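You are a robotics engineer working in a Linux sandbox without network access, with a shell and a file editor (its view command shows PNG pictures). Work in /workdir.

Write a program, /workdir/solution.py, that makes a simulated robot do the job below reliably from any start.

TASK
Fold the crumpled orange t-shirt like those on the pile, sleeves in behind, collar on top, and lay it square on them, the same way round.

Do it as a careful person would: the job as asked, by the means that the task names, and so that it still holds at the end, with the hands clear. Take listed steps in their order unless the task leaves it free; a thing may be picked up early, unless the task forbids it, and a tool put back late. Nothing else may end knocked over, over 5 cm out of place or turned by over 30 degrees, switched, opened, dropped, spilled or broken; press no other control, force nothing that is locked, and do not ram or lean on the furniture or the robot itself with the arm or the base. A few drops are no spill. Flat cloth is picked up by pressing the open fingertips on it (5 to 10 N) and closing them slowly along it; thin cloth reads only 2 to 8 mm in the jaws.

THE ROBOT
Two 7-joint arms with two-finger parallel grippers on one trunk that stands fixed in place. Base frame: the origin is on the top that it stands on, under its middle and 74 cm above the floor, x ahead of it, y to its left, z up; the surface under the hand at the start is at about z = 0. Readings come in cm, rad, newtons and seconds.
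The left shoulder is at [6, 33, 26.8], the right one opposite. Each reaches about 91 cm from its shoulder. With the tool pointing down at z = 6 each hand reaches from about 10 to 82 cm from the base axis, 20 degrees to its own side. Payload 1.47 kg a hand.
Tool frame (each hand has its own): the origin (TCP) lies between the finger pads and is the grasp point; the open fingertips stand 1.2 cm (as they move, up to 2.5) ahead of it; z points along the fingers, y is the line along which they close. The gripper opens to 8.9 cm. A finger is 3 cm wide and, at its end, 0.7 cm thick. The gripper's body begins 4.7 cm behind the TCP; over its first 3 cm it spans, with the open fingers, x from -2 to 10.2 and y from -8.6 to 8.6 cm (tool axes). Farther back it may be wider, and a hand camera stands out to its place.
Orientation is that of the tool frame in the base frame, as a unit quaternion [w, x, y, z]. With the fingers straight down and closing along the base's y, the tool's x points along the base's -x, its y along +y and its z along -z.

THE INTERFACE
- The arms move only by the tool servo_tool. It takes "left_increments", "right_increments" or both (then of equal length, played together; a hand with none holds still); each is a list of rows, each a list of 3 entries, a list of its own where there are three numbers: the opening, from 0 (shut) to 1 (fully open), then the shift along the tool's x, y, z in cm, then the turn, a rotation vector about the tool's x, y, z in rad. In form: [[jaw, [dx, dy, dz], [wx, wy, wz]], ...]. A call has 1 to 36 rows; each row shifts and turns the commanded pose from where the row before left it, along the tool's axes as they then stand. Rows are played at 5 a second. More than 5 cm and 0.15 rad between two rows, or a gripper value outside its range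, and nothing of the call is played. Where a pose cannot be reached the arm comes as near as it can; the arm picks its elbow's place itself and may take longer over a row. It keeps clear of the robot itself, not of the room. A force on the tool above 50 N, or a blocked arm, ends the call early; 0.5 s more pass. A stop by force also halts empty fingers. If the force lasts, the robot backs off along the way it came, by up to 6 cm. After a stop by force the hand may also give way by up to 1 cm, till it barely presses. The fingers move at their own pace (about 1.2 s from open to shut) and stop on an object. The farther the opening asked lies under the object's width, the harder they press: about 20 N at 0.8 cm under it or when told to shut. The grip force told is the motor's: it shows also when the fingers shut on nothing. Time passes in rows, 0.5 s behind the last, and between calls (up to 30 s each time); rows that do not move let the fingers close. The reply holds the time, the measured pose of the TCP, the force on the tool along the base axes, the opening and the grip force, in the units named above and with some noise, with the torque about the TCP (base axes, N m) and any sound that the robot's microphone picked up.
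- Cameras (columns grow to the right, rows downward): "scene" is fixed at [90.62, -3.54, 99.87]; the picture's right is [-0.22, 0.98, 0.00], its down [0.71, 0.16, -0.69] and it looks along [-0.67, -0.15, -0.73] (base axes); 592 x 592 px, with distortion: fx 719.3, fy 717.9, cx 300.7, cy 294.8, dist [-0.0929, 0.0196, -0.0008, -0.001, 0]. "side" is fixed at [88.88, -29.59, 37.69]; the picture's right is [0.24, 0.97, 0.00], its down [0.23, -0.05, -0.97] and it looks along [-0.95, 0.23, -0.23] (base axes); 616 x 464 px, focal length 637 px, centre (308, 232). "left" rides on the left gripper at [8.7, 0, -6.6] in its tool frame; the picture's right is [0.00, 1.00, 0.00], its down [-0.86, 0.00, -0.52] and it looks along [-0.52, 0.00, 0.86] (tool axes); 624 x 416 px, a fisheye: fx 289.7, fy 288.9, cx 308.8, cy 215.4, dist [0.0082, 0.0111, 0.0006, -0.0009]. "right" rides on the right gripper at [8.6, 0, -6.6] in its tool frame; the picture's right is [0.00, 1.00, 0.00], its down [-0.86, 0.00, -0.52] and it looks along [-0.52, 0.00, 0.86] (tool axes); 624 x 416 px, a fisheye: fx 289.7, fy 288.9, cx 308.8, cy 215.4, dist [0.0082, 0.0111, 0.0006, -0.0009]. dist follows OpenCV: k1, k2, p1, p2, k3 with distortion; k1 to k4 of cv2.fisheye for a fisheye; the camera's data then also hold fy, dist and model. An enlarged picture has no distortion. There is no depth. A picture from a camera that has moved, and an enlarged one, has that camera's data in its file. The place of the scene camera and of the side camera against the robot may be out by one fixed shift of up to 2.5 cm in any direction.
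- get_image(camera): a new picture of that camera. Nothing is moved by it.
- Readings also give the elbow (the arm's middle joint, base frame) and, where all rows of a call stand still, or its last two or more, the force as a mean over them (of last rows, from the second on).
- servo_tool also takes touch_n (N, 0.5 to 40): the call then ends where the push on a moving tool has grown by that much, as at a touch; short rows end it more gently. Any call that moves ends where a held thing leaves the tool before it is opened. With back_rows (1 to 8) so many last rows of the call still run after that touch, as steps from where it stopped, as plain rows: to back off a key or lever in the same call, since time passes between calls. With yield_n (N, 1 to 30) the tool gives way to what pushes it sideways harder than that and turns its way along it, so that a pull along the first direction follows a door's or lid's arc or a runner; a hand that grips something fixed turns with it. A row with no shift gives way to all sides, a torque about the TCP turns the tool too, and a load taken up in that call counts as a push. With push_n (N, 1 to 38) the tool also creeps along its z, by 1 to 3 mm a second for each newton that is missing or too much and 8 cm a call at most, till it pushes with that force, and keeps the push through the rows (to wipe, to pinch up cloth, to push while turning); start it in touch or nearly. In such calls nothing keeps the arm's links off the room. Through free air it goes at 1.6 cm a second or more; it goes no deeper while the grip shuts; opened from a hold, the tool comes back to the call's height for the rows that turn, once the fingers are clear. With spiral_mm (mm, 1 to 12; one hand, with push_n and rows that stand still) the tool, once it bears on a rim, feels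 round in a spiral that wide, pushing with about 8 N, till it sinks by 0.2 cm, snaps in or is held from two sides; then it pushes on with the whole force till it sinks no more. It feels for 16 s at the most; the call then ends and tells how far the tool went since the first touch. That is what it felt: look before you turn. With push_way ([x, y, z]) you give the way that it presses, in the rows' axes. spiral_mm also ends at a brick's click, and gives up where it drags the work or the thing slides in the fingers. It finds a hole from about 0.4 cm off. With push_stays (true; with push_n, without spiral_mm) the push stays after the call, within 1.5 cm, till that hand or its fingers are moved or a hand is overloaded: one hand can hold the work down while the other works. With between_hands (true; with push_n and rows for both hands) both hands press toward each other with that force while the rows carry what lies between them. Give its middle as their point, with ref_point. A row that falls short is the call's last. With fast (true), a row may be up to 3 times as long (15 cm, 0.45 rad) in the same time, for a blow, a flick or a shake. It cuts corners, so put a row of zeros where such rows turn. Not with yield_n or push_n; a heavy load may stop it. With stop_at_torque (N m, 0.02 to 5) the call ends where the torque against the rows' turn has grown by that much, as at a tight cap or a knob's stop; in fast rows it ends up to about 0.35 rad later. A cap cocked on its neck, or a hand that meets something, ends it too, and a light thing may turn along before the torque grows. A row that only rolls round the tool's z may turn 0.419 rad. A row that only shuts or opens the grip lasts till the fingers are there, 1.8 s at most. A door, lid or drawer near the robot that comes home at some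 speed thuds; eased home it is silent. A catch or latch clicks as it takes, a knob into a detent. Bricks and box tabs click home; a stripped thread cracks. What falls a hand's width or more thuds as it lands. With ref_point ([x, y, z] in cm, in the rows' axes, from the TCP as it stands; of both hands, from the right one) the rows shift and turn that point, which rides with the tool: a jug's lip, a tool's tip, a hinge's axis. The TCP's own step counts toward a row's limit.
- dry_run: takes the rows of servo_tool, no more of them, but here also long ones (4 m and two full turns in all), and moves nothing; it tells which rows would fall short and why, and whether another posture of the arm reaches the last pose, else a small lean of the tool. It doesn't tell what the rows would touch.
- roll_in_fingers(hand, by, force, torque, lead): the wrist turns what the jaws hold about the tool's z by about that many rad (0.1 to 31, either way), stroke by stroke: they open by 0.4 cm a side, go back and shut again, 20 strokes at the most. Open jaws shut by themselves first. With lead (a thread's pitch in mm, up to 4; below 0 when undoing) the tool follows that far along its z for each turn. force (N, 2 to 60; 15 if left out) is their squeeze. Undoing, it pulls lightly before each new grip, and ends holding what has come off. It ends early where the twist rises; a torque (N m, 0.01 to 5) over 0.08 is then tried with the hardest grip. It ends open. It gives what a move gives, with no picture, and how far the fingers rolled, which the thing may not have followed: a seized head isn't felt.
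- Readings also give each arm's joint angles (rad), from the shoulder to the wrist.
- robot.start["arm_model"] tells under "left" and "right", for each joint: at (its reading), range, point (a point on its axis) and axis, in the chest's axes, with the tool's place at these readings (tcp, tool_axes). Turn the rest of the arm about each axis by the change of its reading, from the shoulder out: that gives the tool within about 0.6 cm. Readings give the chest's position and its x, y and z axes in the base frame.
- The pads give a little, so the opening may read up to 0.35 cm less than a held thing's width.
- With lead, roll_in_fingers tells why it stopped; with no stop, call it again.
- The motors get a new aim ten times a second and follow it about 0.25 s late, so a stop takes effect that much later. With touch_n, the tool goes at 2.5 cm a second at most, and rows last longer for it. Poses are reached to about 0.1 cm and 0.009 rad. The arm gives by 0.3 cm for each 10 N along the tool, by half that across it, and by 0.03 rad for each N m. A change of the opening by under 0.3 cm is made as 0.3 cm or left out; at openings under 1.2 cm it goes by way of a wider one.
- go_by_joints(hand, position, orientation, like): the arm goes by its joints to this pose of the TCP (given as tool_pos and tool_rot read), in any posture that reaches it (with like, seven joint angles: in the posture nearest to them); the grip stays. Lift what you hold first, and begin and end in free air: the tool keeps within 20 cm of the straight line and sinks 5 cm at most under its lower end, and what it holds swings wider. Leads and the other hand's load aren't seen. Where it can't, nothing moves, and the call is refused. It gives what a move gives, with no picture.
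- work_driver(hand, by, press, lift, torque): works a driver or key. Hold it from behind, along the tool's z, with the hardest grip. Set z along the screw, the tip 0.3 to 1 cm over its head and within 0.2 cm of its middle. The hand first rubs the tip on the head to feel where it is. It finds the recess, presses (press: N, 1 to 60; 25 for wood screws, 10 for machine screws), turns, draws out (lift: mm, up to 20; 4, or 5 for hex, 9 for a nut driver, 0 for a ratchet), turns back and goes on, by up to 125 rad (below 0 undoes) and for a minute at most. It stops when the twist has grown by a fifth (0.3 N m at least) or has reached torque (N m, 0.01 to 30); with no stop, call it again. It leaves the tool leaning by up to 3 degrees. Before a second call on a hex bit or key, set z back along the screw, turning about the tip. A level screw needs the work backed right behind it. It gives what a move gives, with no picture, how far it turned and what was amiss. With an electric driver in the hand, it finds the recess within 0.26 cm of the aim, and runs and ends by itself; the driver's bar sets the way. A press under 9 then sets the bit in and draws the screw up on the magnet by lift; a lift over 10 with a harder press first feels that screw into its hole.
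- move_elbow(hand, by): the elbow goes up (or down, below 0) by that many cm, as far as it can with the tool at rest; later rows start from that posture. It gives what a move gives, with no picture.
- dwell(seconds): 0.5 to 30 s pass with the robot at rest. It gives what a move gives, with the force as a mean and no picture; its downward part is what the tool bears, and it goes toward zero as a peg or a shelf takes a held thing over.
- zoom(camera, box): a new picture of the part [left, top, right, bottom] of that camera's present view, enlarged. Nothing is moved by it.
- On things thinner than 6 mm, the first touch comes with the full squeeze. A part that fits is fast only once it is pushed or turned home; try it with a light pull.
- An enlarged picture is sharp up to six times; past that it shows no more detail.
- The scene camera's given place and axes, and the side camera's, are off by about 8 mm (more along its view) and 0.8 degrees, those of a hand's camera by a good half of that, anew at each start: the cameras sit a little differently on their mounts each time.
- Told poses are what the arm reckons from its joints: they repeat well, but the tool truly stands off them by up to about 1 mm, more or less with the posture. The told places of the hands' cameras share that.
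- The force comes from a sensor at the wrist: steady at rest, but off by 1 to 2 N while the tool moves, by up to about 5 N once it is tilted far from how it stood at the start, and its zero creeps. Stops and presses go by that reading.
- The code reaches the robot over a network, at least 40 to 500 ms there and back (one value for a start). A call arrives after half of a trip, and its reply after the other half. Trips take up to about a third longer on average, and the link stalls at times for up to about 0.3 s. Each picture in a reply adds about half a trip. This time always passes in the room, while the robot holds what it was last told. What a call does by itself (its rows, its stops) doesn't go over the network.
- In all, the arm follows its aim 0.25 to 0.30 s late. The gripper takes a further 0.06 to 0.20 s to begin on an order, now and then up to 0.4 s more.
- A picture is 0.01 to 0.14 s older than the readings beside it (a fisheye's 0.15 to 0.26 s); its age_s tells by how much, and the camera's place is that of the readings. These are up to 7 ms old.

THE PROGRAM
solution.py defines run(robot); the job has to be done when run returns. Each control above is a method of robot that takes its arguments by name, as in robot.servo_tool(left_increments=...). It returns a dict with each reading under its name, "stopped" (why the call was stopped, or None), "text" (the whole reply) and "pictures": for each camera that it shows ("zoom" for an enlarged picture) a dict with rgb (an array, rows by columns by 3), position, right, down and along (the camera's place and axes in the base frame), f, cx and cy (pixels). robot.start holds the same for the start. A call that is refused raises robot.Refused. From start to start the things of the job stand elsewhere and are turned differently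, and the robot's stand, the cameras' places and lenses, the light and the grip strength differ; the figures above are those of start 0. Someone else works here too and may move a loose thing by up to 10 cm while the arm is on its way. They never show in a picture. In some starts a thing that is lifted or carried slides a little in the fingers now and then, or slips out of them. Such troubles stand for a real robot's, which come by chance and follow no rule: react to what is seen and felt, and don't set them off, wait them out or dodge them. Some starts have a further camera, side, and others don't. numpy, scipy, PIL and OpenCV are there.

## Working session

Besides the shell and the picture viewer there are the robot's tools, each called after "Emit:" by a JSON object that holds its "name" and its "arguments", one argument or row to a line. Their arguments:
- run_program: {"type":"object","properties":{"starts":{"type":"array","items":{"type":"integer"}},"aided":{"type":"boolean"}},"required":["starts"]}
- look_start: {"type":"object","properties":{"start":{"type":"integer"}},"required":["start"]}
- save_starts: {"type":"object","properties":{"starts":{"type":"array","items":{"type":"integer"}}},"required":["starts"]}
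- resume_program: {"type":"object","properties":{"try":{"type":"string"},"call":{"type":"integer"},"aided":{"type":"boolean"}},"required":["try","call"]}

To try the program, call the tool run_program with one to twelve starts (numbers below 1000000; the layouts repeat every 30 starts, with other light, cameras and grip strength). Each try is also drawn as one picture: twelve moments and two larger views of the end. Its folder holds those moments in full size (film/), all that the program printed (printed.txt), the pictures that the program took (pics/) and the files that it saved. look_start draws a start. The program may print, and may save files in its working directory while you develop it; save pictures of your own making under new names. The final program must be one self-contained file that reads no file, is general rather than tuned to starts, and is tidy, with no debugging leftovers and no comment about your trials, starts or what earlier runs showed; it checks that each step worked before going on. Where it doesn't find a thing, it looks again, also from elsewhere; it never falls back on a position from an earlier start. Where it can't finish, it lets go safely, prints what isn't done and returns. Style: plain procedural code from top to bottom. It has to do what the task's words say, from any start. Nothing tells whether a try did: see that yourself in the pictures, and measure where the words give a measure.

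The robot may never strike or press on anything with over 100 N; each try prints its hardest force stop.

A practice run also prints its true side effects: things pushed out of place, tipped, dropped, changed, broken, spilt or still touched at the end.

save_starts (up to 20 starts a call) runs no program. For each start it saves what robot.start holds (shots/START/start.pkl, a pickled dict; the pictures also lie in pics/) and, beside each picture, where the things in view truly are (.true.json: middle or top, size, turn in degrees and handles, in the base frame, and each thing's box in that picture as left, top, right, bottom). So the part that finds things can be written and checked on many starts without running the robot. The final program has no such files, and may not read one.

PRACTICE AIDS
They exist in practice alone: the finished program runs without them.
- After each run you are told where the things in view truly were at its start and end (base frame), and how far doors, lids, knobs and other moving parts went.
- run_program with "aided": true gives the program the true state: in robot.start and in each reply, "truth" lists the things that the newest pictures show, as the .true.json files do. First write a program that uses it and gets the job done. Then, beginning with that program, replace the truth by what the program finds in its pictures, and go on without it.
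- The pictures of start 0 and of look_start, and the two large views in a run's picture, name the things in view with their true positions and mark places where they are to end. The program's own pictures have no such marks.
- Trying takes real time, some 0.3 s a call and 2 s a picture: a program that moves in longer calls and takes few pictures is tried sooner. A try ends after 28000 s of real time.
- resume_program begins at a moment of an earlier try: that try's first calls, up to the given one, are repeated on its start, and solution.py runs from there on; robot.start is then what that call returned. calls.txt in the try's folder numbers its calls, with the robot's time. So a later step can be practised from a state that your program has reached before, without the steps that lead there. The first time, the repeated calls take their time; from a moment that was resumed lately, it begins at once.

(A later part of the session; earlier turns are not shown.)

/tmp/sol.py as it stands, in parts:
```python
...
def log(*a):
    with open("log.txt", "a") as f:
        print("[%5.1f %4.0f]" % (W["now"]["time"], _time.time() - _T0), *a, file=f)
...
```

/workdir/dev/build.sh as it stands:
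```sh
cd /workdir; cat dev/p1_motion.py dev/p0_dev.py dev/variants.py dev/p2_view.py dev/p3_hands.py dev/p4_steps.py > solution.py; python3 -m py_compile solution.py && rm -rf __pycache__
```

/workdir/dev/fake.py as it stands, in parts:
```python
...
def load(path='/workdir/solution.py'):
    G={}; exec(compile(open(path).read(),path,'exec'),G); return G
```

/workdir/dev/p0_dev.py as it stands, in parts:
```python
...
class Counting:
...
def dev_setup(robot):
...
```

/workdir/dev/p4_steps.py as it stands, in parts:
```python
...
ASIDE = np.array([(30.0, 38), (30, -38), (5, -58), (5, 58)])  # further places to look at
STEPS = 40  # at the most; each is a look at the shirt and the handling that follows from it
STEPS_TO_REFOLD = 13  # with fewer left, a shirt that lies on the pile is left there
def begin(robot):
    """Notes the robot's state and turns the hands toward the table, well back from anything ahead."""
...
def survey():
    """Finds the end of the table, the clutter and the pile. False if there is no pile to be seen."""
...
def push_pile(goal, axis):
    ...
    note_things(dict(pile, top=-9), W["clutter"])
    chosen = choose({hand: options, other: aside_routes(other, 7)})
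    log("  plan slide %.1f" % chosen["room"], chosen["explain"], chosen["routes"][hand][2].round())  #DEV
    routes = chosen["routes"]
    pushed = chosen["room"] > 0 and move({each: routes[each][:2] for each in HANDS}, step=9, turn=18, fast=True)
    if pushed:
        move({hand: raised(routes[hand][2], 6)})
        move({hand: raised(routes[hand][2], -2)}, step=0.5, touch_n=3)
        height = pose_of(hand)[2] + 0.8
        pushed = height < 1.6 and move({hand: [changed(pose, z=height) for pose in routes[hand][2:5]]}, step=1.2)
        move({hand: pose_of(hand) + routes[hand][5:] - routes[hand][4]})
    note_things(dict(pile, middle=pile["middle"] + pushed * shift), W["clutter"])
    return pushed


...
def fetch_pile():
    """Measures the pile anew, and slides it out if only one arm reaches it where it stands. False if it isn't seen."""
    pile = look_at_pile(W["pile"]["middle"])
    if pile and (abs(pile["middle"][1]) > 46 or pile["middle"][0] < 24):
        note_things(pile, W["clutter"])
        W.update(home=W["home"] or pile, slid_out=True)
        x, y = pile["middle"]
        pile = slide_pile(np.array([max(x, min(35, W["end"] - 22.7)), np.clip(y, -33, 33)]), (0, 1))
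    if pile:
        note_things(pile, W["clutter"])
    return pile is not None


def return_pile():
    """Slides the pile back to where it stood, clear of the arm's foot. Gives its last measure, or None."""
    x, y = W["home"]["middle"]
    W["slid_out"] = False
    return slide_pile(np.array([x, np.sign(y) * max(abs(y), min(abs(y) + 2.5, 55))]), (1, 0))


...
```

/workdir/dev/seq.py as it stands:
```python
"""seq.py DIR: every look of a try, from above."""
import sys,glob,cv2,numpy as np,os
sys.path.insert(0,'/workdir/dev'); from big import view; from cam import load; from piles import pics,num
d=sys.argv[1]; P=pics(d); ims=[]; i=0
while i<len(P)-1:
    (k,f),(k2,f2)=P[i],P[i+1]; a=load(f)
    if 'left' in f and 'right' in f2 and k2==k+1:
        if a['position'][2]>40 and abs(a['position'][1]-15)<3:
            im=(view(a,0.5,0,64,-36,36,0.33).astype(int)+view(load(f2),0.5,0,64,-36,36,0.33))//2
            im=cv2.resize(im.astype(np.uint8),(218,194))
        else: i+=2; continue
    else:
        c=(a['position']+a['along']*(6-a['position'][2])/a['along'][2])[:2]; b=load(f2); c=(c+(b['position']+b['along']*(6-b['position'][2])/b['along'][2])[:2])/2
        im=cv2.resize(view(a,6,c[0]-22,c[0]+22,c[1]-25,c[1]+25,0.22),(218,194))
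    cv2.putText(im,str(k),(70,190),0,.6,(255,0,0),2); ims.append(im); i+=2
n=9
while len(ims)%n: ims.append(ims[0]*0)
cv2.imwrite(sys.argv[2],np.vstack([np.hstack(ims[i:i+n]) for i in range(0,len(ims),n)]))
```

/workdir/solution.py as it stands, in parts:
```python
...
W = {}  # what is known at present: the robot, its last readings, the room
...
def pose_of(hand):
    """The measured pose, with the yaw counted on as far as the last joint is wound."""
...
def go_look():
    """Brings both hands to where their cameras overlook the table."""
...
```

View /workdir/dev/a.png

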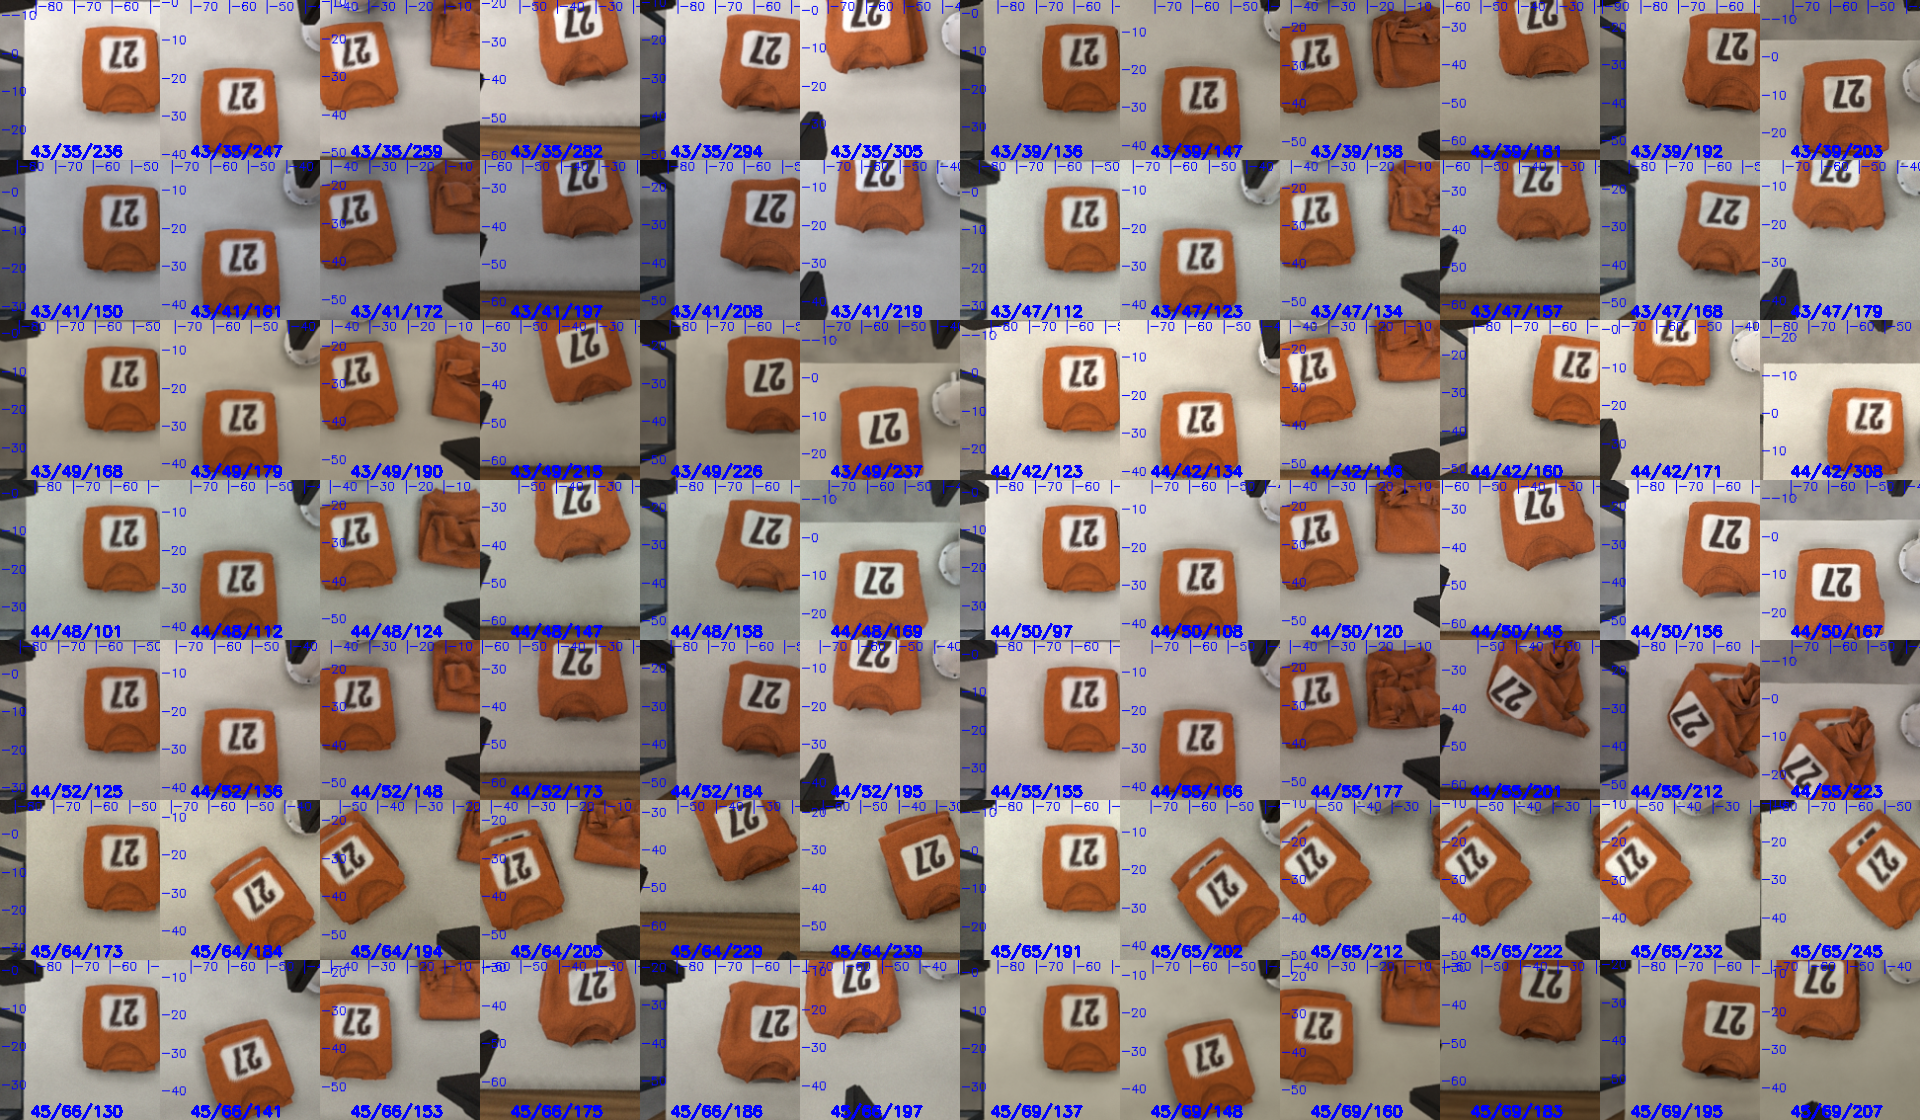

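```bash
cd /workdir; export OMP_NUM_THREADS=1 OPENBLAS_NUM_THREADS=1; python3 - <<'E'
import glob,re
for d in sorted(glob.glob('/workdir/runs/04[34]_*')):
    L=open(d+'/log.txt').read().split('\n')
    for i,l in enumerate(L):
        if 'plan slide' in l:
            R=[x for x in L[i+2:i+9] if re.match(r'\[.*\]     r \[',x)]
            g=[re.search(r'r (\[[^\]]*\]) g([\d.]+) F(\[[^\]]*\])',x).groups() for x in R[:4]]
            g=[(eval(a),b,eval(c)) for a,b,c in g]
            if len(g)>2: print(d[-11:],'yaw %4.0f'%g[1][0][3],'touch',g[1][0][:3],'lean',g[1][0][4:],'end',g[2][0][:3],g[2][1],g[2][2])
E
python3 dev/seq.py runs/045_start61 dev/a1.png & python3 dev/seq.py runs/045_start62 dev/a2.png; wait; python3 dev/seq.py runs/045_start64 dev/a3.png; python3 -c "
import cv2,numpy as np
cv2.imwrite('dev/a.png',np.vstack([cv2.imread('dev/a%d.png'%k) for k in (1,2,3)])[:,:])"
```

```text
043_start35 yaw  181 touch [-12.0, -59.3, -0.6] lean [-12.1, -0.3] end [15.7, -58.6, -0.3] 7.96 [-0.8, -0.5, 0.6]
043_start35 yaw   91 touch [28.7, -71.7, -0.5] lean [0.3, -11.8] end [28.2, -45.3, 0.1] 8.15 [-0.7, -4.7, 7.2]
043_start35 yaw  271 touch [26.9, -18.6, -0.1] lean [-0.5, 24.7] end [27.3, -44.6, 0.4] 8.39 [-0.6, 3.4, 7.4]
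043_start35 yaw    1 touch [42.0, -56.7, -0.3] lean [10.0, 0.2] end [17.3, -57.1, -0.2] 7.96 [0.5, -0.6, 1.0]
043_start39 yaw  180 touch [-1.6, -59.4, -0.4] lean [-11.8, 0.2] end [17.5, -58.9, -0.2] 8.00 [-0.1, 0.1, 0.6]
043_start39 yaw   90 touch [30.6, -72.3, -0.5] lean [0.0, -11.7] end [30.6, -45.4, 0.1] 8.04 [0.3, -3.6, 6.3]
043_start39 yaw  270 touch [30.8, -18.7, -0.5] lean [-0.0, 12.0] end [30.7, -45.3, -0.2] 7.92 [-0.2, 0.6, 0.5]
043_start39 yaw  180 touch [45.9, -58.7, -0.4] lean [11.5, 0.1] end [27.6, -58.4, -0.1] 7.88 [1.1, -0.3, 0.3]
043_start41 yaw  181 touch [-6.8, -54.2, -0.5] lean [-10.4, -0.2] end [18.1, -53.3, -0.0] 8.04 [-1.4, 0.1, 0.5]
043_start41 yaw   91 touch [31.9, -66.4, -0.6] lean [0.4, -11.7] end [31.3, -45.3, 0.1] 8.08 [-1.2, -3.2, 5.2]
043_start41 yaw  272 touch [30.1, -19.1, -0.5] lean [-0.6, 11.8] end [30.3, -42.0, -0.2] 8.00 [-0.5, 0.4, 0.2]
043_start41 yaw    1 touch [46.6, -55.3, -0.5] lean [11.9, 0.2] end [22.5, -56.0, -0.1] 7.88 [0.8, -0.5, -0.6]
043_start41 yaw  182 touch [-6.5, -56.4, -0.5] lean [-12.1, 0.1] end [18.1, -55.6, -0.1] 7.96 [-1.3, -0.3, 0.4]
043_start41 yaw   91 touch [31.8, -68.5, -0.5] lean [0.5, -11.8] end [31.2, -45.1, 0.1] 8.17 [-0.8, -3.8, 5.0]
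043_start41 yaw  272 touch [29.9, -18.7, -0.4] lean [-0.4, 11.9] end [29.7, -19.1, -0.2] 8.00 [-0.5, -0.6, 0.1]
043_start41 yaw    2 touch [45.3, -55.2, -0.5] lean [12.1, 0.4] end [22.5, -55.7, -0.3] 7.92 [0.9, -0.5, 0.0]
043_start47 yaw  181 touch [-6.5, -54.5, -0.4] lean [-11.5, -0.2] end [18.2, -53.6, -0.1] 7.96 [-0.8, 0.2, 1.6]
043_start47 yaw   91 touch [31.6, -66.7, -0.6] lean [0.2, -11.9] end [30.8, -45.2, -0.1] 8.04 [0.2, -2.6, 3.5]
043_start47 yaw  272 touch [29.6, -18.9, -0.6] lean [-0.4, 11.8] end [29.9, -42.5, -0.1] 8.04 [0.2, 0.4, -0.1]
043_start47 yaw    1 touch [46.5, -55.2, -0.6] lean [11.9, 0.1] end [22.7, -55.6, -0.0] 8.00 [1.0, -0.9, 0.9]
043_start47 yaw  182 touch [-6.2, -57.2, -0.5] lean [-11.8, -0.4] end [18.3, -56.6, -0.1] 7.92 [-0.4, -0.4, -0.1]
043_start47 yaw   91 touch [31.3, -69.9, -0.5] lean [0.1, -11.9] end [30.7, -45.2, 0.3] 8.20 [0.0, -4.9, 7.6]
043_start47 yaw  271 touch [30.2, -18.7, -0.5] lean [-0.3, 11.5] end [30.6, -42.3, -0.1] 7.88 [-0.4, 0.1, 0.1]
043_start47 yaw    1 touch [47.1, -54.8, -0.6] lean [10.4, 0.2] end [22.6, -55.3, -0.3] 7.96 [0.3, -1.4, -0.3]
043_start49 yaw  181 touch [-1.7, -54.8, -0.6] lean [-9.8, -0.2] end [18.2, -54.1, -0.1] 8.00 [-0.1, 0.1, 0.2]
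043_start49 yaw   91 touch [32.1, -67.0, -0.5] lean [0.2, -11.9] end [31.5, -45.2, 0.0] 8.11 [1.6, -3.2, 6.4]
043_start49 yaw  272 touch [30.5, -18.5, -0.4] lean [-0.3, 11.5] end [30.7, -42.5, -0.0] 8.00 [0.0, 0.6, 0.0]
043_start49 yaw  181 touch [45.8, -55.4, -0.5] lean [11.8, 0.2] end [27.4, -55.8, -0.3] 7.92 [1.3, 0.6, -0.1]
044_start42 yaw  180 touch [-12.2, -57.6, -0.6] lean [-11.8, 0.2] end [16.1, -57.5, -0.1] 7.89 [0.3, 0.0, 0.4]
044_start42 yaw   90 touch [30.0, -70.5, -0.5] lean [-0.1, -12.1] end [30.3, -45.1, 0.2] 8.31 [0.7, -3.6, 7.3]
044_start42 yaw  270 touch [28.9, -19.3, -0.5] lean [-0.1, 13.7] end [28.7, -43.4, 0.1] 7.89 [0.5, -0.1, 0.1]
044_start42 yaw    0 touch [42.1, -55.1, -0.5] lean [9.3, 0.0] end [17.3, -55.2, -0.2] 7.92 [1.3, -0.1, 0.7]
044_start42 yaw  180 touch [-11.4, -56.3, -0.7] lean [-7.7, 0.0] end [16.2, -56.0, -0.4] 7.89 [0.3, 0.0, 0.2]
044_start42 yaw   90 touch [30.3, -68.5, -0.5] lean [0.1, -11.9] end [30.3, -45.2, 0.2] 8.37 [0.8, -3.9, 7.9]
044_start42 yaw  270 touch [28.6, -19.5, -0.1] lean [-0.1, 17.7] end [28.6, -43.5, 0.2] 8.13 [0.2, 2.5, 3.9]
044_start42 yaw   -0 touch [42.3, -56.7, -0.4] lean [8.5, -0.0] end [17.2, -56.6, -0.0] 8.01 [0.2, 0.2, 0.2]
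044_start48 yaw  180 touch [-1.5, -58.5, -0.4] lean [-11.6, -0.1] end [17.9, -58.2, -0.2] 7.95 [-0.1, -0.1, -1.1]
044_start48 yaw   90 touch [31.3, -71.7, -0.5] lean [-0.1, -11.8] end [31.3, -45.2, 0.1] 8.16 [0.1, -4.2, 5.7]
044_start48 yaw  270 touch [31.0, -18.7, -0.5] lean [-0.4, 12.0] end [30.8, -44.6, -0.1] 7.89 [-0.1, 0.0, -0.7]
044_start48 yaw  180 touch [46.2, -58.0, -0.5] lean [11.7, -0.1] end [27.6, -57.9, -0.3] 7.92 [0.4, 0.5, -0.1]
044_start50 yaw  182 touch [-1.2, -59.6, -0.6] lean [-11.9, -0.4] end [18.6, -58.9, -0.3] 8.01 [0.2, -0.2, -0.1]
044_start50 yaw   92 touch [32.1, -71.8, -0.5] lean [0.5, -12.0] end [31.3, -45.3, 0.0] 8.09 [0.5, -3.4, 6.4]
044_start50 yaw  272 touch [29.7, -18.5, -0.5] lean [-0.6, 11.8] end [30.4, -44.9, -0.1] 7.95 [0.2, -0.5, 0.0]
044_start50 yaw  182 touch [47.4, -57.2, -0.4] lean [11.8, 0.5] end [27.9, -57.7, -0.2] 8.04 [0.6, -0.1, 0.2]
044_start50 yaw  182 touch [-0.7, -59.9, -0.5] lean [-11.6, -0.3] end [18.4, -59.3, -0.1] 7.87 [0.2, -0.4, -0.3]
044_start50 yaw   92 touch [31.6, -72.2, -0.5] lean [0.3, -11.9] end [30.7, -45.3, 0.2] 8.09 [0.3, -3.2, 6.3]
044_start50 yaw  272 touch [29.1, -18.5, -0.5] lean [-0.4, 13.4] end [29.6, -44.9, -0.2] 8.04 [0.2, 0.8, -0.6]
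044_start50 yaw  182 touch [47.1, -57.2, -0.5] lean [12.1, 0.6] end [28.0, -57.7, -0.1] 7.92 [1.2, 0.2, 0.1]
044_start52 yaw  180 touch [-6.7, -54.4, -0.4] lean [-12.1, 0.0] end [17.8, -54.1, -0.0] 7.84 [-1.5, -0.2, 1.1]
044_start52 yaw   90 touch [30.5, -67.5, -0.5] lean [0.0, -11.9] end [30.6, -45.2, 0.2] 8.32 [-1.3, -4.7, 9.5]
044_start52 yaw  270 touch [30.9, -18.3, -0.3] lean [-0.1, 11.8] end [30.5, -42.9, -0.0] 8.03 [0.4, 1.0, -0.3]
044_start52 yaw    0 touch [46.6, -55.4, -0.4] lean [9.9, 0.0] end [22.3, -55.2, -0.1] 8.03 [0.2, -0.3, 0.9]
044_start55 yaw  180 touch [-1.6, -58.8, -0.6] lean [-11.8, -0.0] end [17.8, -58.8, -0.2] 7.95 [0.0, 0.1, 0.3]
044_start55 yaw   90 touch [30.9, -72.1, -0.6] lean [-0.1, -11.9] end [30.6, -45.1, 0.0] 8.09 [0.4, -3.4, 5.4]
044_start55 yaw  270 touch [30.2, -18.3, -0.5] lean [-0.1, 11.8] end [29.8, -45.3, -0.1] 8.03 [0.6, 0.7, -0.8]
044_start55 yaw  180 touch [46.0, -58.7, -0.5] lean [11.8, -0.6] end [27.6, -58.8, 0.0] 7.95 [1.3, 0.2, -0.1]
```

View /workdir/dev/a.png

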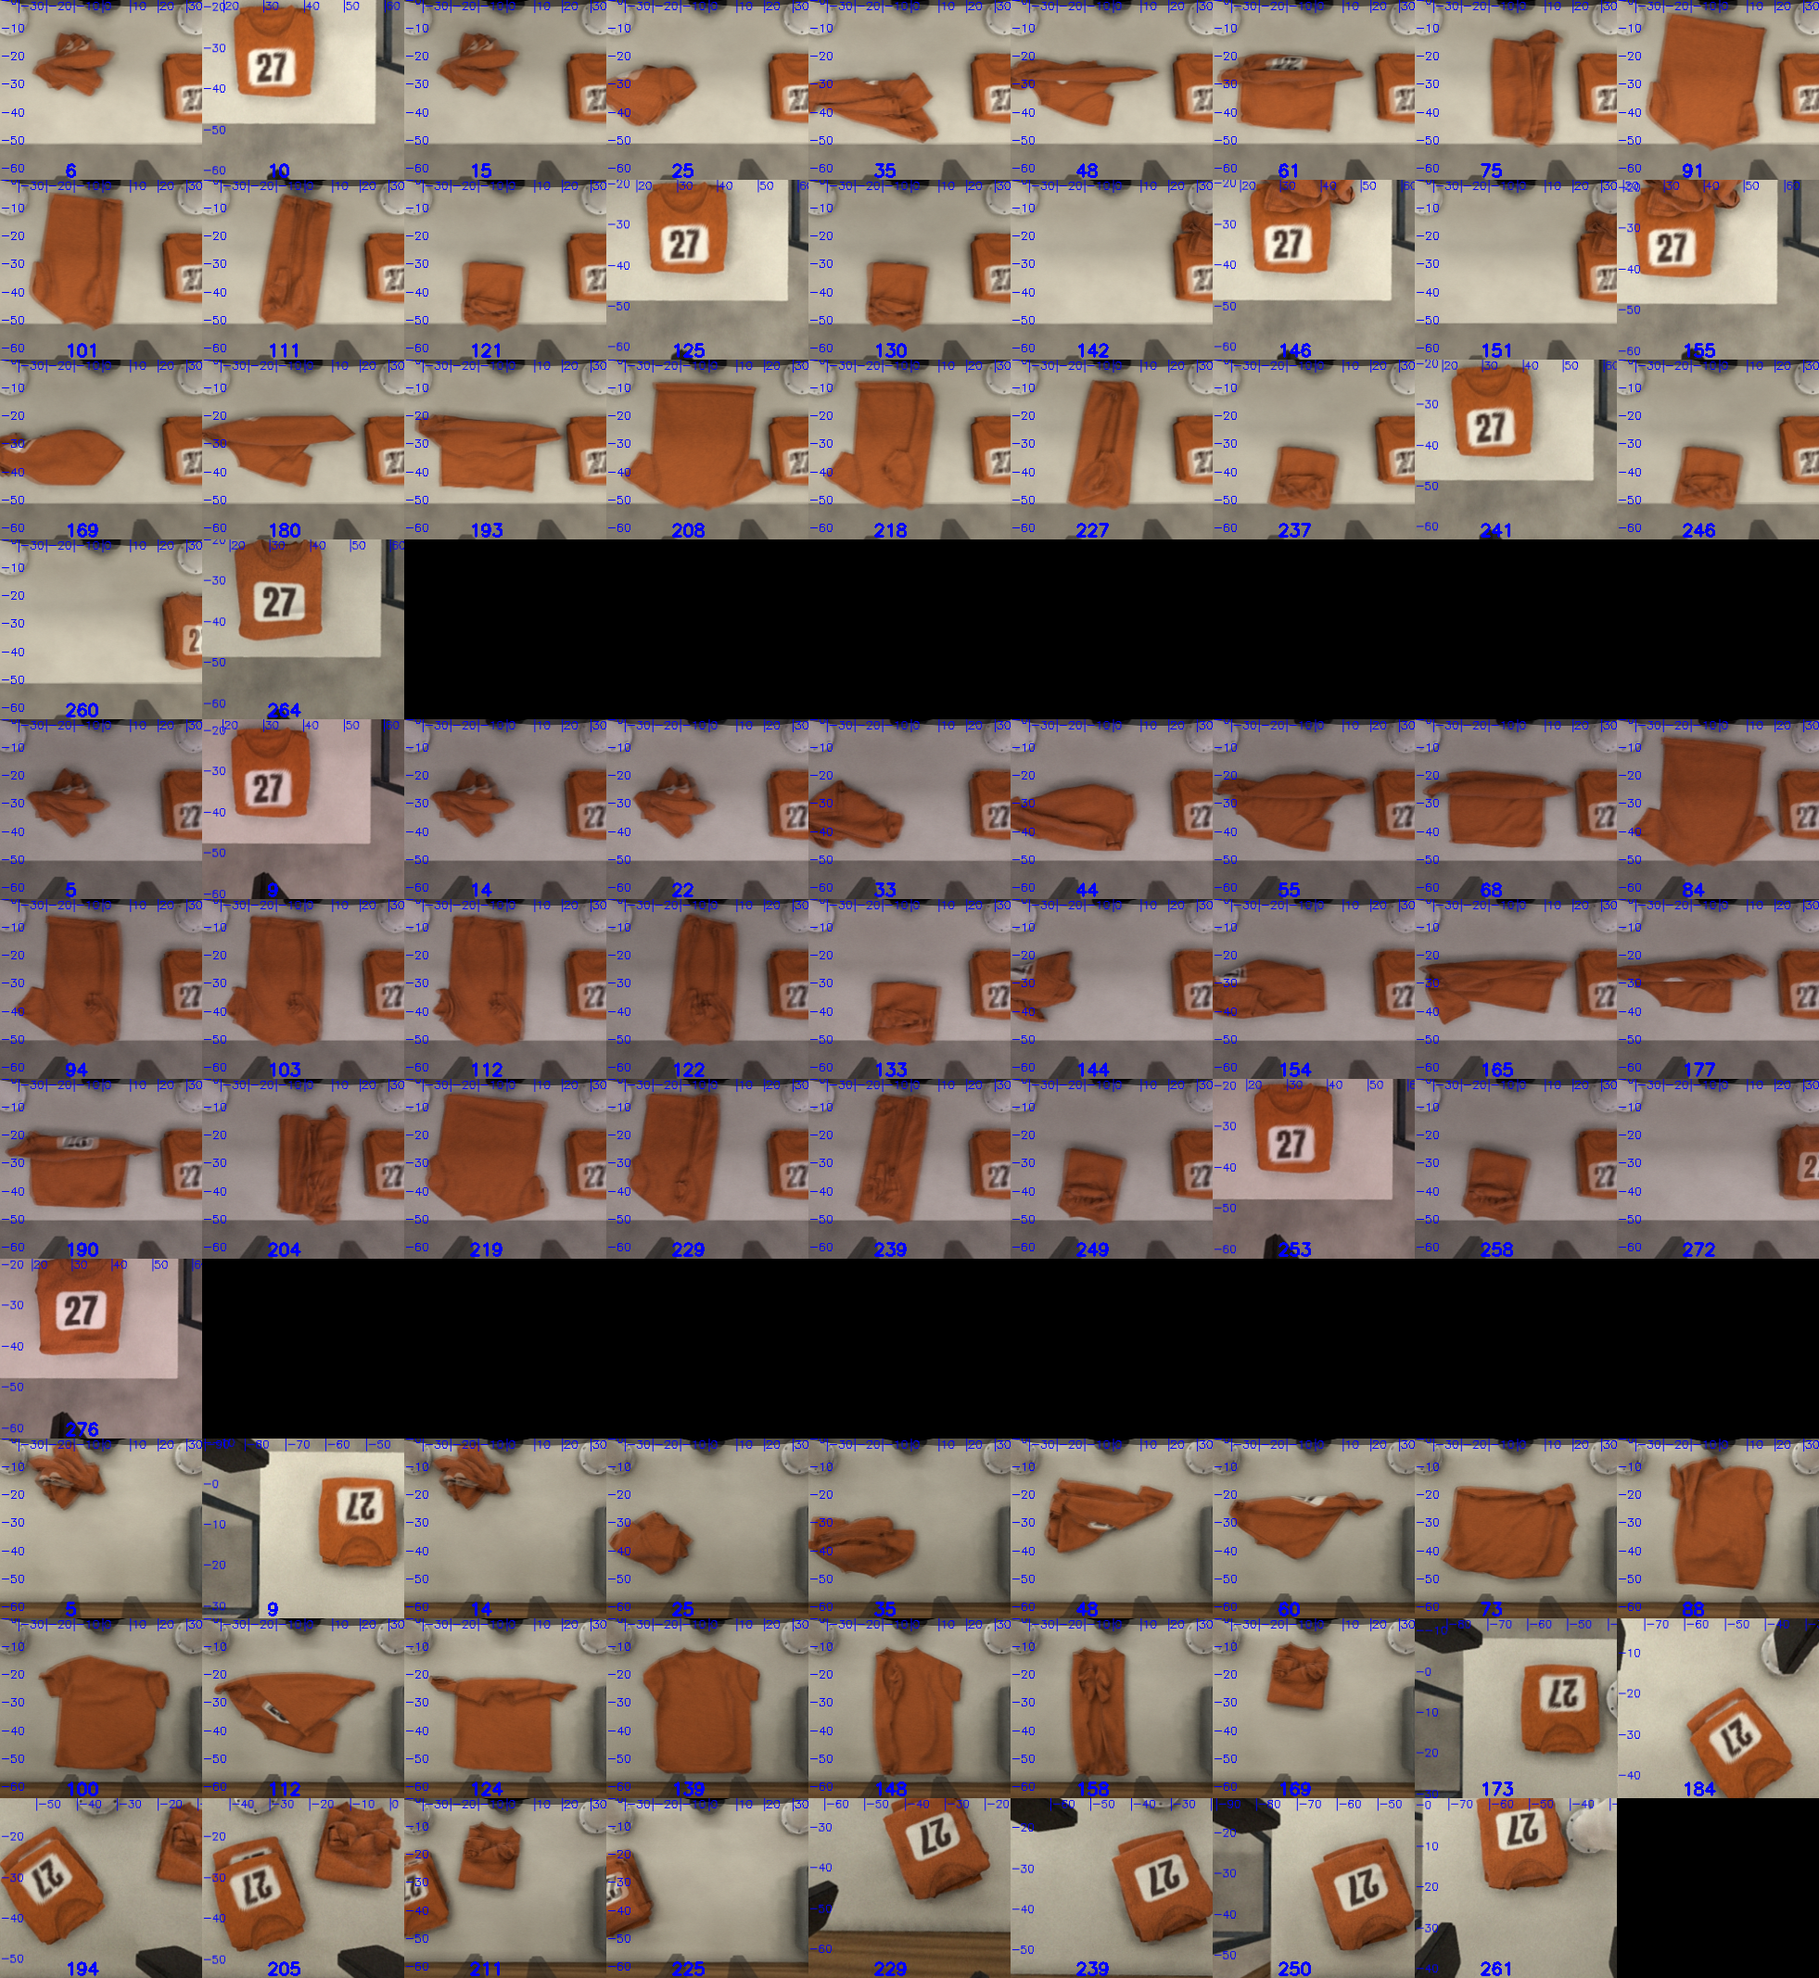

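```bash
cd /workdir; export OMP_NUM_THREADS=1 OPENBLAS_NUM_THREADS=1; python3 - <<'E'
p=open('dev/p4_steps.py').read()
def rep(a,b):
    global p
    assert p.count(a)==1,a; p=p.replace(a,b)
rep('''        height = pose_of(hand)[2] + 0.8
        pushed = height < 1.6 and''','''        height = pose_of(hand)[2] + PUSH_HEIGHTS[axis]
        pushed = height < 1.2 and''')
rep('STEPS = 40','PUSH_HEIGHTS = (0.4, 0.4)  # over the touch on the table, along x and y; higher up the fingers catch the top shirt\nSTEPS = 40')
open('dev/p4_steps.py','w').write(p)
E
python3 dev/final.py; cp solution.py dev/final_safe.py
cat dev/variants.py | head -5; sh dev/build.sh; sed -i 's/np.clip(y, -33, 33)/np.clip(y, -38, 38)/' solution.py; cat >> solution.py <<'E'

_look_at_pile = look_at_pile
def look_at_pile(near):
    p = _look_at_pile(near)
    log("TRUE", [(t["name"][:6], t.get("centre") or t.get("middle"), t.get("turn") or t.get("yaw") or t) for t in W.get("truth") or [] if t["name"].startswith("folded")])
    return p
def run(robot):
    global PUSH_HEIGHTS
    dev_setup(robot)
    PUSH_HEIGHTS = {5: (0.4, 0.6), 12: (0.4, 0.6), 4: (0.4, 0.6), 6: (0.4, 0.6), 11: (0.4, 0.4), 9: (0.4, 0.4), 17: (0.5, 0.7), 18: (0.5, 0.7)}[W["sid"]]
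    log("HEIGHTS", PUSH_HEIGHTS)
    begin(Counting(robot))
    if survey():
        fetch_pile()
        go_look()
        return_pile()
E
python3 -m py_compile solution.py; rm -rf __pycache__; python3 -c "
import json; print([t for t in json.load(open('shots/6/pics/000_scene.true.json'))['things'] if t['name'].startswith('folded')][:1])"
```

```text
P.update({"globals":{"STEPS":23}})
[{'name': 'folded orange t-shirt', 'centre': [14.3, -57.1, 3.1], 'size': [21.5, 24.4, 2.1], 'yaw': -89.0, 'tilt': 0, 'foot_top_z': [2.1, 4.1], 'box': [-3, 536, 29, 597]}]
```

Emit:
{"name": "run_program", "arguments": {
  "starts": [4,5,6,9,11,12,17,18],
  "aided": true
}}

```text
start 4: the program crashed; ended at 0 s after 0 calls; force stops 0; side effects: none; picture: runs/046_start4/film.png
truly, at the start (base frame, cm): orange t-shirt middle [13.3, -12.3, 2.6], its own corners (two of the hem, then the upper outer ends) [[7.3, -12.1, 0.6], [11.7, -9.0, 0.2], [12.8, -15.8, 0.1], [19.2, 1.0, 0.7]], the middle of its top edge [18.5, -10.5, 0.2], 20% lying open; folded orange t-shirt middle [9.3, -52.1, 3.1], turned -89.0 degrees
truly, at the end (base frame, cm): orange t-shirt middle [13.3, -12.3, 2.6], its own corners (two of the hem, then the upper outer ends) [[7.3, -12.1, 0.6], [11.7, -9.0, 0.2], [12.8, -15.8, 0.1], [19.2, 1.0, 0.7]], the middle of its top edge [18.5, -10.5, 0.2], 20% lying open; folded orange t-shirt middle [9.3, -52.1, 3.1], turned -89.0 degrees
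Traceback (most recent call last):
  File "solution.py", line 1574, in run
    log("HEIGHTS", PUSH_HEIGHTS)
    ~~~^^^^^^^^^^^^^^^^^^^^^^^^^
  File "solution.py", line 300, in log
    print("[%5.1f %4.0f]" % (W["now"]["time"], _time.time() - _T0), *a, file=f)
                             ~^^^^^^^
KeyError: 'now'

start 5: the program crashed; ended at 0 s after 0 calls; force stops 0; side effects: none; picture: runs/046_start5/film.png
truly, at the start (base frame, cm): orange t-shirt middle [15.2, -11.1, 2.6], its own corners (two of the hem, then the upper outer ends) [[9.2, -11.9, 0.6], [13.0, -8.1, 0.2], [15.3, -14.6, 0.1], [18.7, 3.1, 0.7]], the middle of its top edge [20.0, -8.4, 0.2], 21% lying open
truly, at the end (base frame, cm): orange t-shirt middle [15.2, -11.1, 2.6], its own corners (two of the hem, then the upper outer ends) [[9.2, -11.9, 0.6], [13.0, -8.1, 0.2], [15.3, -14.6, 0.1], [18.7, 3.1, 0.7]], the middle of its top edge [20.0, -8.4, 0.2], 21% lying open
Traceback (most recent call last):
  File "solution.py", line 1574, in run
    log("HEIGHTS", PUSH_HEIGHTS)
    ~~~^^^^^^^^^^^^^^^^^^^^^^^^^
  File "solution.py", line 300, in log
    print("[%5.1f %4.0f]" % (W["now"]["time"], _time.time() - _T0), *a, file=f)
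                             ~^^^^^^^
KeyError: 'now'

start 6: the program crashed; ended at 0 s after 0 calls; force stops 0; side effects: none; picture: runs/046_start6/film.png
truly, at the start (base frame, cm): orange t-shirt middle [23.0, -13.0, 2.6], its own corners (two of the hem, then the upper outer ends) [[17.8, -15.9, 0.6], [19.9, -11.0, 0.2], [24.3, -16.3, 0.1], [21.5, 1.5, 0.7]], the middle of its top edge [26.7, -8.8, 0.2], 20% lying open; folded orange t-shirt middle [14.3, -57.1, 3.1], turned -89.0 degrees; folded orange t-shirt middle [14.0, -56.7, 1.0], turned -91.0 degrees
truly, at the end (base frame, cm): orange t-shirt middle [23.0, -13.0, 2.6], its own corners (two of the hem, then the upper outer ends) [[17.8, -15.9, 0.6], [19.9, -11.0, 0.2], [24.3, -16.3, 0.1], [21.5, 1.5, 0.7]], the middle of its top edge [26.7, -8.8, 0.2], 20% lying open; folded orange t-shirt middle [14.3, -57.1, 3.1], turned -89.0 degrees; folded orange t-shirt middle [14.0, -56.7, 1.0], turned -91.0 degrees
Traceback (most recent call last):
  File "solution.py", line 1574, in run
    log("HEIGHTS", PUSH_HEIGHTS)
    ~~~^^^^^^^^^^^^^^^^^^^^^^^^^
  File "solution.py", line 300, in log
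    print("[%5.1f %4.0f]" % (W["now"]["time"], _time.time() - _T0), *a, file=f)
                             ~^^^^^^^
KeyError: 'now'

start 9: the program crashed; ended at 0 s after 0 calls; force stops 0; side effects: none; picture: runs/046_start9/film.png
truly, at the start (base frame, cm): orange t-shirt middle [25.0, -15.3, 2.6], its own corners (two of the hem, then the upper outer ends) [[19.7, -18.3, 0.6], [21.8, -13.3, 0.2], [26.3, -18.6, 0.1], [23.1, -0.9, 0.7]], the middle of its top edge [28.5, -11.1, 0.2], 21% lying open; folded orange t-shirt middle [14.2, -57.1, 3.1], turned -89.0 degrees; folded orange t-shirt middle [13.9, -56.7, 1.0], turned -91.0 degrees
truly, at the end (base frame, cm): orange t-shirt middle [25.0, -15.3, 2.6], its own corners (two of the hem, then the upper outer ends) [[19.7, -18.3, 0.6], [21.8, -13.3, 0.2], [26.3, -18.6, 0.1], [23.1, -0.9, 0.7]], the middle of its top edge [28.5, -11.1, 0.2], 21% lying open; folded orange t-shirt middle [14.2, -57.1, 3.1], turned -89.0 degrees; folded orange t-shirt middle [13.9, -56.7, 1.0], turned -91.0 degrees
Traceback (most recent call last):
  File "solution.py", line 1574, in run
    log("HEIGHTS", PUSH_HEIGHTS)
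    ~~~^^^^^^^^^^^^^^^^^^^^^^^^^
  File "solution.py", line 300, in log
    print("[%5.1f %4.0f]" % (W["now"]["time"], _time.time() - _T0), *a, file=f)
                             ~^^^^^^^
KeyError: 'now'

start 11: the program crashed; ended at 0 s after 0 calls; force stops 0; side effects: none; picture: runs/046_start11/film.png
truly, at the start (base frame, cm): orange t-shirt middle [20.0, -7.3, 2.6], its own corners (two of the hem, then the upper outer ends) [[14.5, -9.7, 0.6], [17.1, -5.0, 0.2], [21.0, -10.6, 0.1], [19.7, 7.3, 0.7]], the middle of its top edge [23.9, -3.4, 0.2], 20% lying open; folded orange t-shirt middle [9.3, -52.1, 3.1], turned -89.0 degrees; folded orange t-shirt middle [9.0, -51.7, 1.0], turned -91.0 degrees
truly, at the end (base frame, cm): orange t-shirt middle [20.0, -7.3, 2.6], its own corners (two of the hem, then the upper outer ends) [[14.5, -9.7, 0.6], [17.1, -5.0, 0.2], [21.0, -10.6, 0.1], [19.7, 7.3, 0.7]], the middle of its top edge [23.9, -3.4, 0.2], 20% lying open; folded orange t-shirt middle [9.3, -52.1, 3.1], turned -89.0 degrees; folded orange t-shirt middle [9.0, -51.7, 1.0], turned -91.0 degrees
Traceback (most recent call last):
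  File "solution.py", line 1574, in run
    log("HEIGHTS", PUSH_HEIGHTS)
    ~~~^^^^^^^^^^^^^^^^^^^^^^^^^
  File "solution.py", line 300, in log
    print("[%5.1f %4.0f]" % (W["now"]["time"], _time.time() - _T0), *a, file=f)
                             ~^^^^^^^
KeyError: 'now'

start 12: the program crashed; ended at 0 s after 0 calls; force stops 0; side effects: none; picture: runs/046_start12/film.png
truly, at the start (base frame, cm): orange t-shirt middle [16.4, -13.2, 2.6], its own corners (two of the hem, then the upper outer ends) [[11.2, -16.2, 0.6], [13.2, -11.3, 0.2], [17.8, -16.4, 0.1], [14.3, 1.2, 0.7]], the middle of its top edge [19.8, -8.9, 0.2], 20% lying open
truly, at the end (base frame, cm): orange t-shirt middle [16.4, -13.2, 2.6], its own corners (two of the hem, then the upper outer ends) [[11.2, -16.2, 0.6], [13.2, -11.3, 0.2], [17.8, -16.4, 0.1], [14.3, 1.2, 0.7]], the middle of its top edge [19.8, -8.9, 0.2], 20% lying open
Traceback (most recent call last):
  File "solution.py", line 1574, in run
    log("HEIGHTS", PUSH_HEIGHTS)
    ~~~^^^^^^^^^^^^^^^^^^^^^^^^^
  File "solution.py", line 300, in log
    print("[%5.1f %4.0f]" % (W["now"]["time"], _time.time() - _T0), *a, file=f)
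                             ~^^^^^^^
KeyError: 'now'

start 17: the program crashed; ended at 0 s after 0 calls; force stops 0; side effects: none; picture: runs/046_start17/film.png
truly, at the start (base frame, cm): orange t-shirt middle [20.9, -12.8, 2.6], its own corners (two of the hem, then the upper outer ends) [[15.0, -13.9, 0.6], [18.6, -9.9, 0.2], [21.1, -16.3, 0.1], [23.8, 1.5, 0.7]], the middle of its top edge [25.6, -9.9, 0.2], 20% lying open; folded orange t-shirt middle [9.2, -52.1, 3.1], turned -89.0 degrees; folded orange t-shirt middle [8.9, -51.7, 1.0], turned -91.0 degrees
truly, at the end (base frame, cm): orange t-shirt middle [20.9, -12.8, 2.6], its own corners (two of the hem, then the upper outer ends) [[15.0, -13.9, 0.6], [18.6, -9.9, 0.2], [21.1, -16.3, 0.1], [23.8, 1.5, 0.7]], the middle of its top edge [25.6, -9.9, 0.2], 20% lying open; folded orange t-shirt middle [9.2, -52.1, 3.1], turned -89.0 degrees; folded orange t-shirt middle [8.9, -51.7, 1.0], turned -91.0 degrees
Traceback (most recent call last):
  File "solution.py", line 1574, in run
    log("HEIGHTS", PUSH_HEIGHTS)
    ~~~^^^^^^^^^^^^^^^^^^^^^^^^^
  File "solution.py", line 300, in log
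    print("[%5.1f %4.0f]" % (W["now"]["time"], _time.time() - _T0), *a, file=f)
                             ~^^^^^^^
KeyError: 'now'

start 18: the program crashed; ended at 0 s after 0 calls; force stops 0; side effects: none; picture: runs/046_start18/film.png
truly, at the start (base frame, cm): orange t-shirt middle [23.7, -17.7, 2.6], its own corners (two of the hem, then the upper outer ends) [[17.7, -17.5, 0.6], [22.1, -14.4, 0.2], [23.2, -21.2, 0.1], [29.7, -4.4, 0.7]], the middle of its top edge [28.9, -15.9, 0.2], 20% lying open; folded orange t-shirt middle [14.3, -57.1, 3.1], turned -89.0 degrees; folded orange t-shirt middle [14.0, -56.7, 1.0], turned -91.0 degrees
truly, at the end (base frame, cm): orange t-shirt middle [23.7, -17.7, 2.6], its own corners (two of the hem, then the upper outer ends) [[17.7, -17.5, 0.6], [22.1, -14.4, 0.2], [23.2, -21.2, 0.1], [29.7, -4.4, 0.7]], the middle of its top edge [28.9, -15.9, 0.2], 20% lying open; folded orange t-shirt middle [14.3, -57.1, 3.1], turned -89.0 degrees; folded orange t-shirt middle [14.0, -56.7, 1.0], turned -91.0 degrees
Traceback (most recent call last):
  File "solution.py", line 1574, in run
    log("HEIGHTS", PUSH_HEIGHTS)
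    ~~~^^^^^^^^^^^^^^^^^^^^^^^^^
  File "solution.py", line 300, in log
    print("[%5.1f %4.0f]" % (W["now"]["time"], _time.time() - _T0), *a, file=f)
                             ~^^^^^^^
KeyError: 'now'
```

```bash
cd /workdir; export OMP_NUM_THREADS=1 OPENBLAS_NUM_THREADS=1; python3 - <<'E'
p=open('solution.py').read()
a='''    log("HEIGHTS", PUSH_HEIGHTS)
    begin(Counting(robot))
'''
assert a in p
open('solution.py','w').write(p.replace(a,'''    begin(Counting(robot))
    log("HEIGHTS", PUSH_HEIGHTS)
'''))
E
tail -16 solution.py; python3 dev/names.py solution.py | grep -v shadows | cut -c1-200
```

```text
_look_at_pile = look_at_pile
def look_at_pile(near):
    p = _look_at_pile(near)
    log("TRUE", [(t["name"][:6], t.get("centre") or t.get("middle"), t.get("turn") or t.get("yaw") or t) for t in W.get("truth") or [] if t["name"].startswith("folded")])
    return p
def run(robot):
    global PUSH_HEIGHTS
    dev_setup(robot)
    PUSH_HEIGHTS = {5: (0.4, 0.6), 12: (0.4, 0.6), 4: (0.4, 0.6), 6: (0.4, 0.6), 11: (0.4, 0.4), 9: (0.4, 0.4), 17: (0.5, 0.7), 18: (0.5, 0.7)}[W["sid"]]
    begin(Counting(robot))
    log("HEIGHTS", PUSH_HEIGHTS)
    if survey():
        fetch_pile()
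        go_look()
        return_pile()
undefined dev_setup RESUME
unused: ['snap', 'dev_end', 'run', 'run']
W keys: ['arm', 'board', 'clutter', 'end', 'explain', 'hangs', 'held', 'hem_holds', 'home', 'jaw', 'kept', 'lifts', 'missed', 'now', 'pile', 'rim_seen', 'robot', 'shirt', 'sid', 'slid_out', 'slipped',
```

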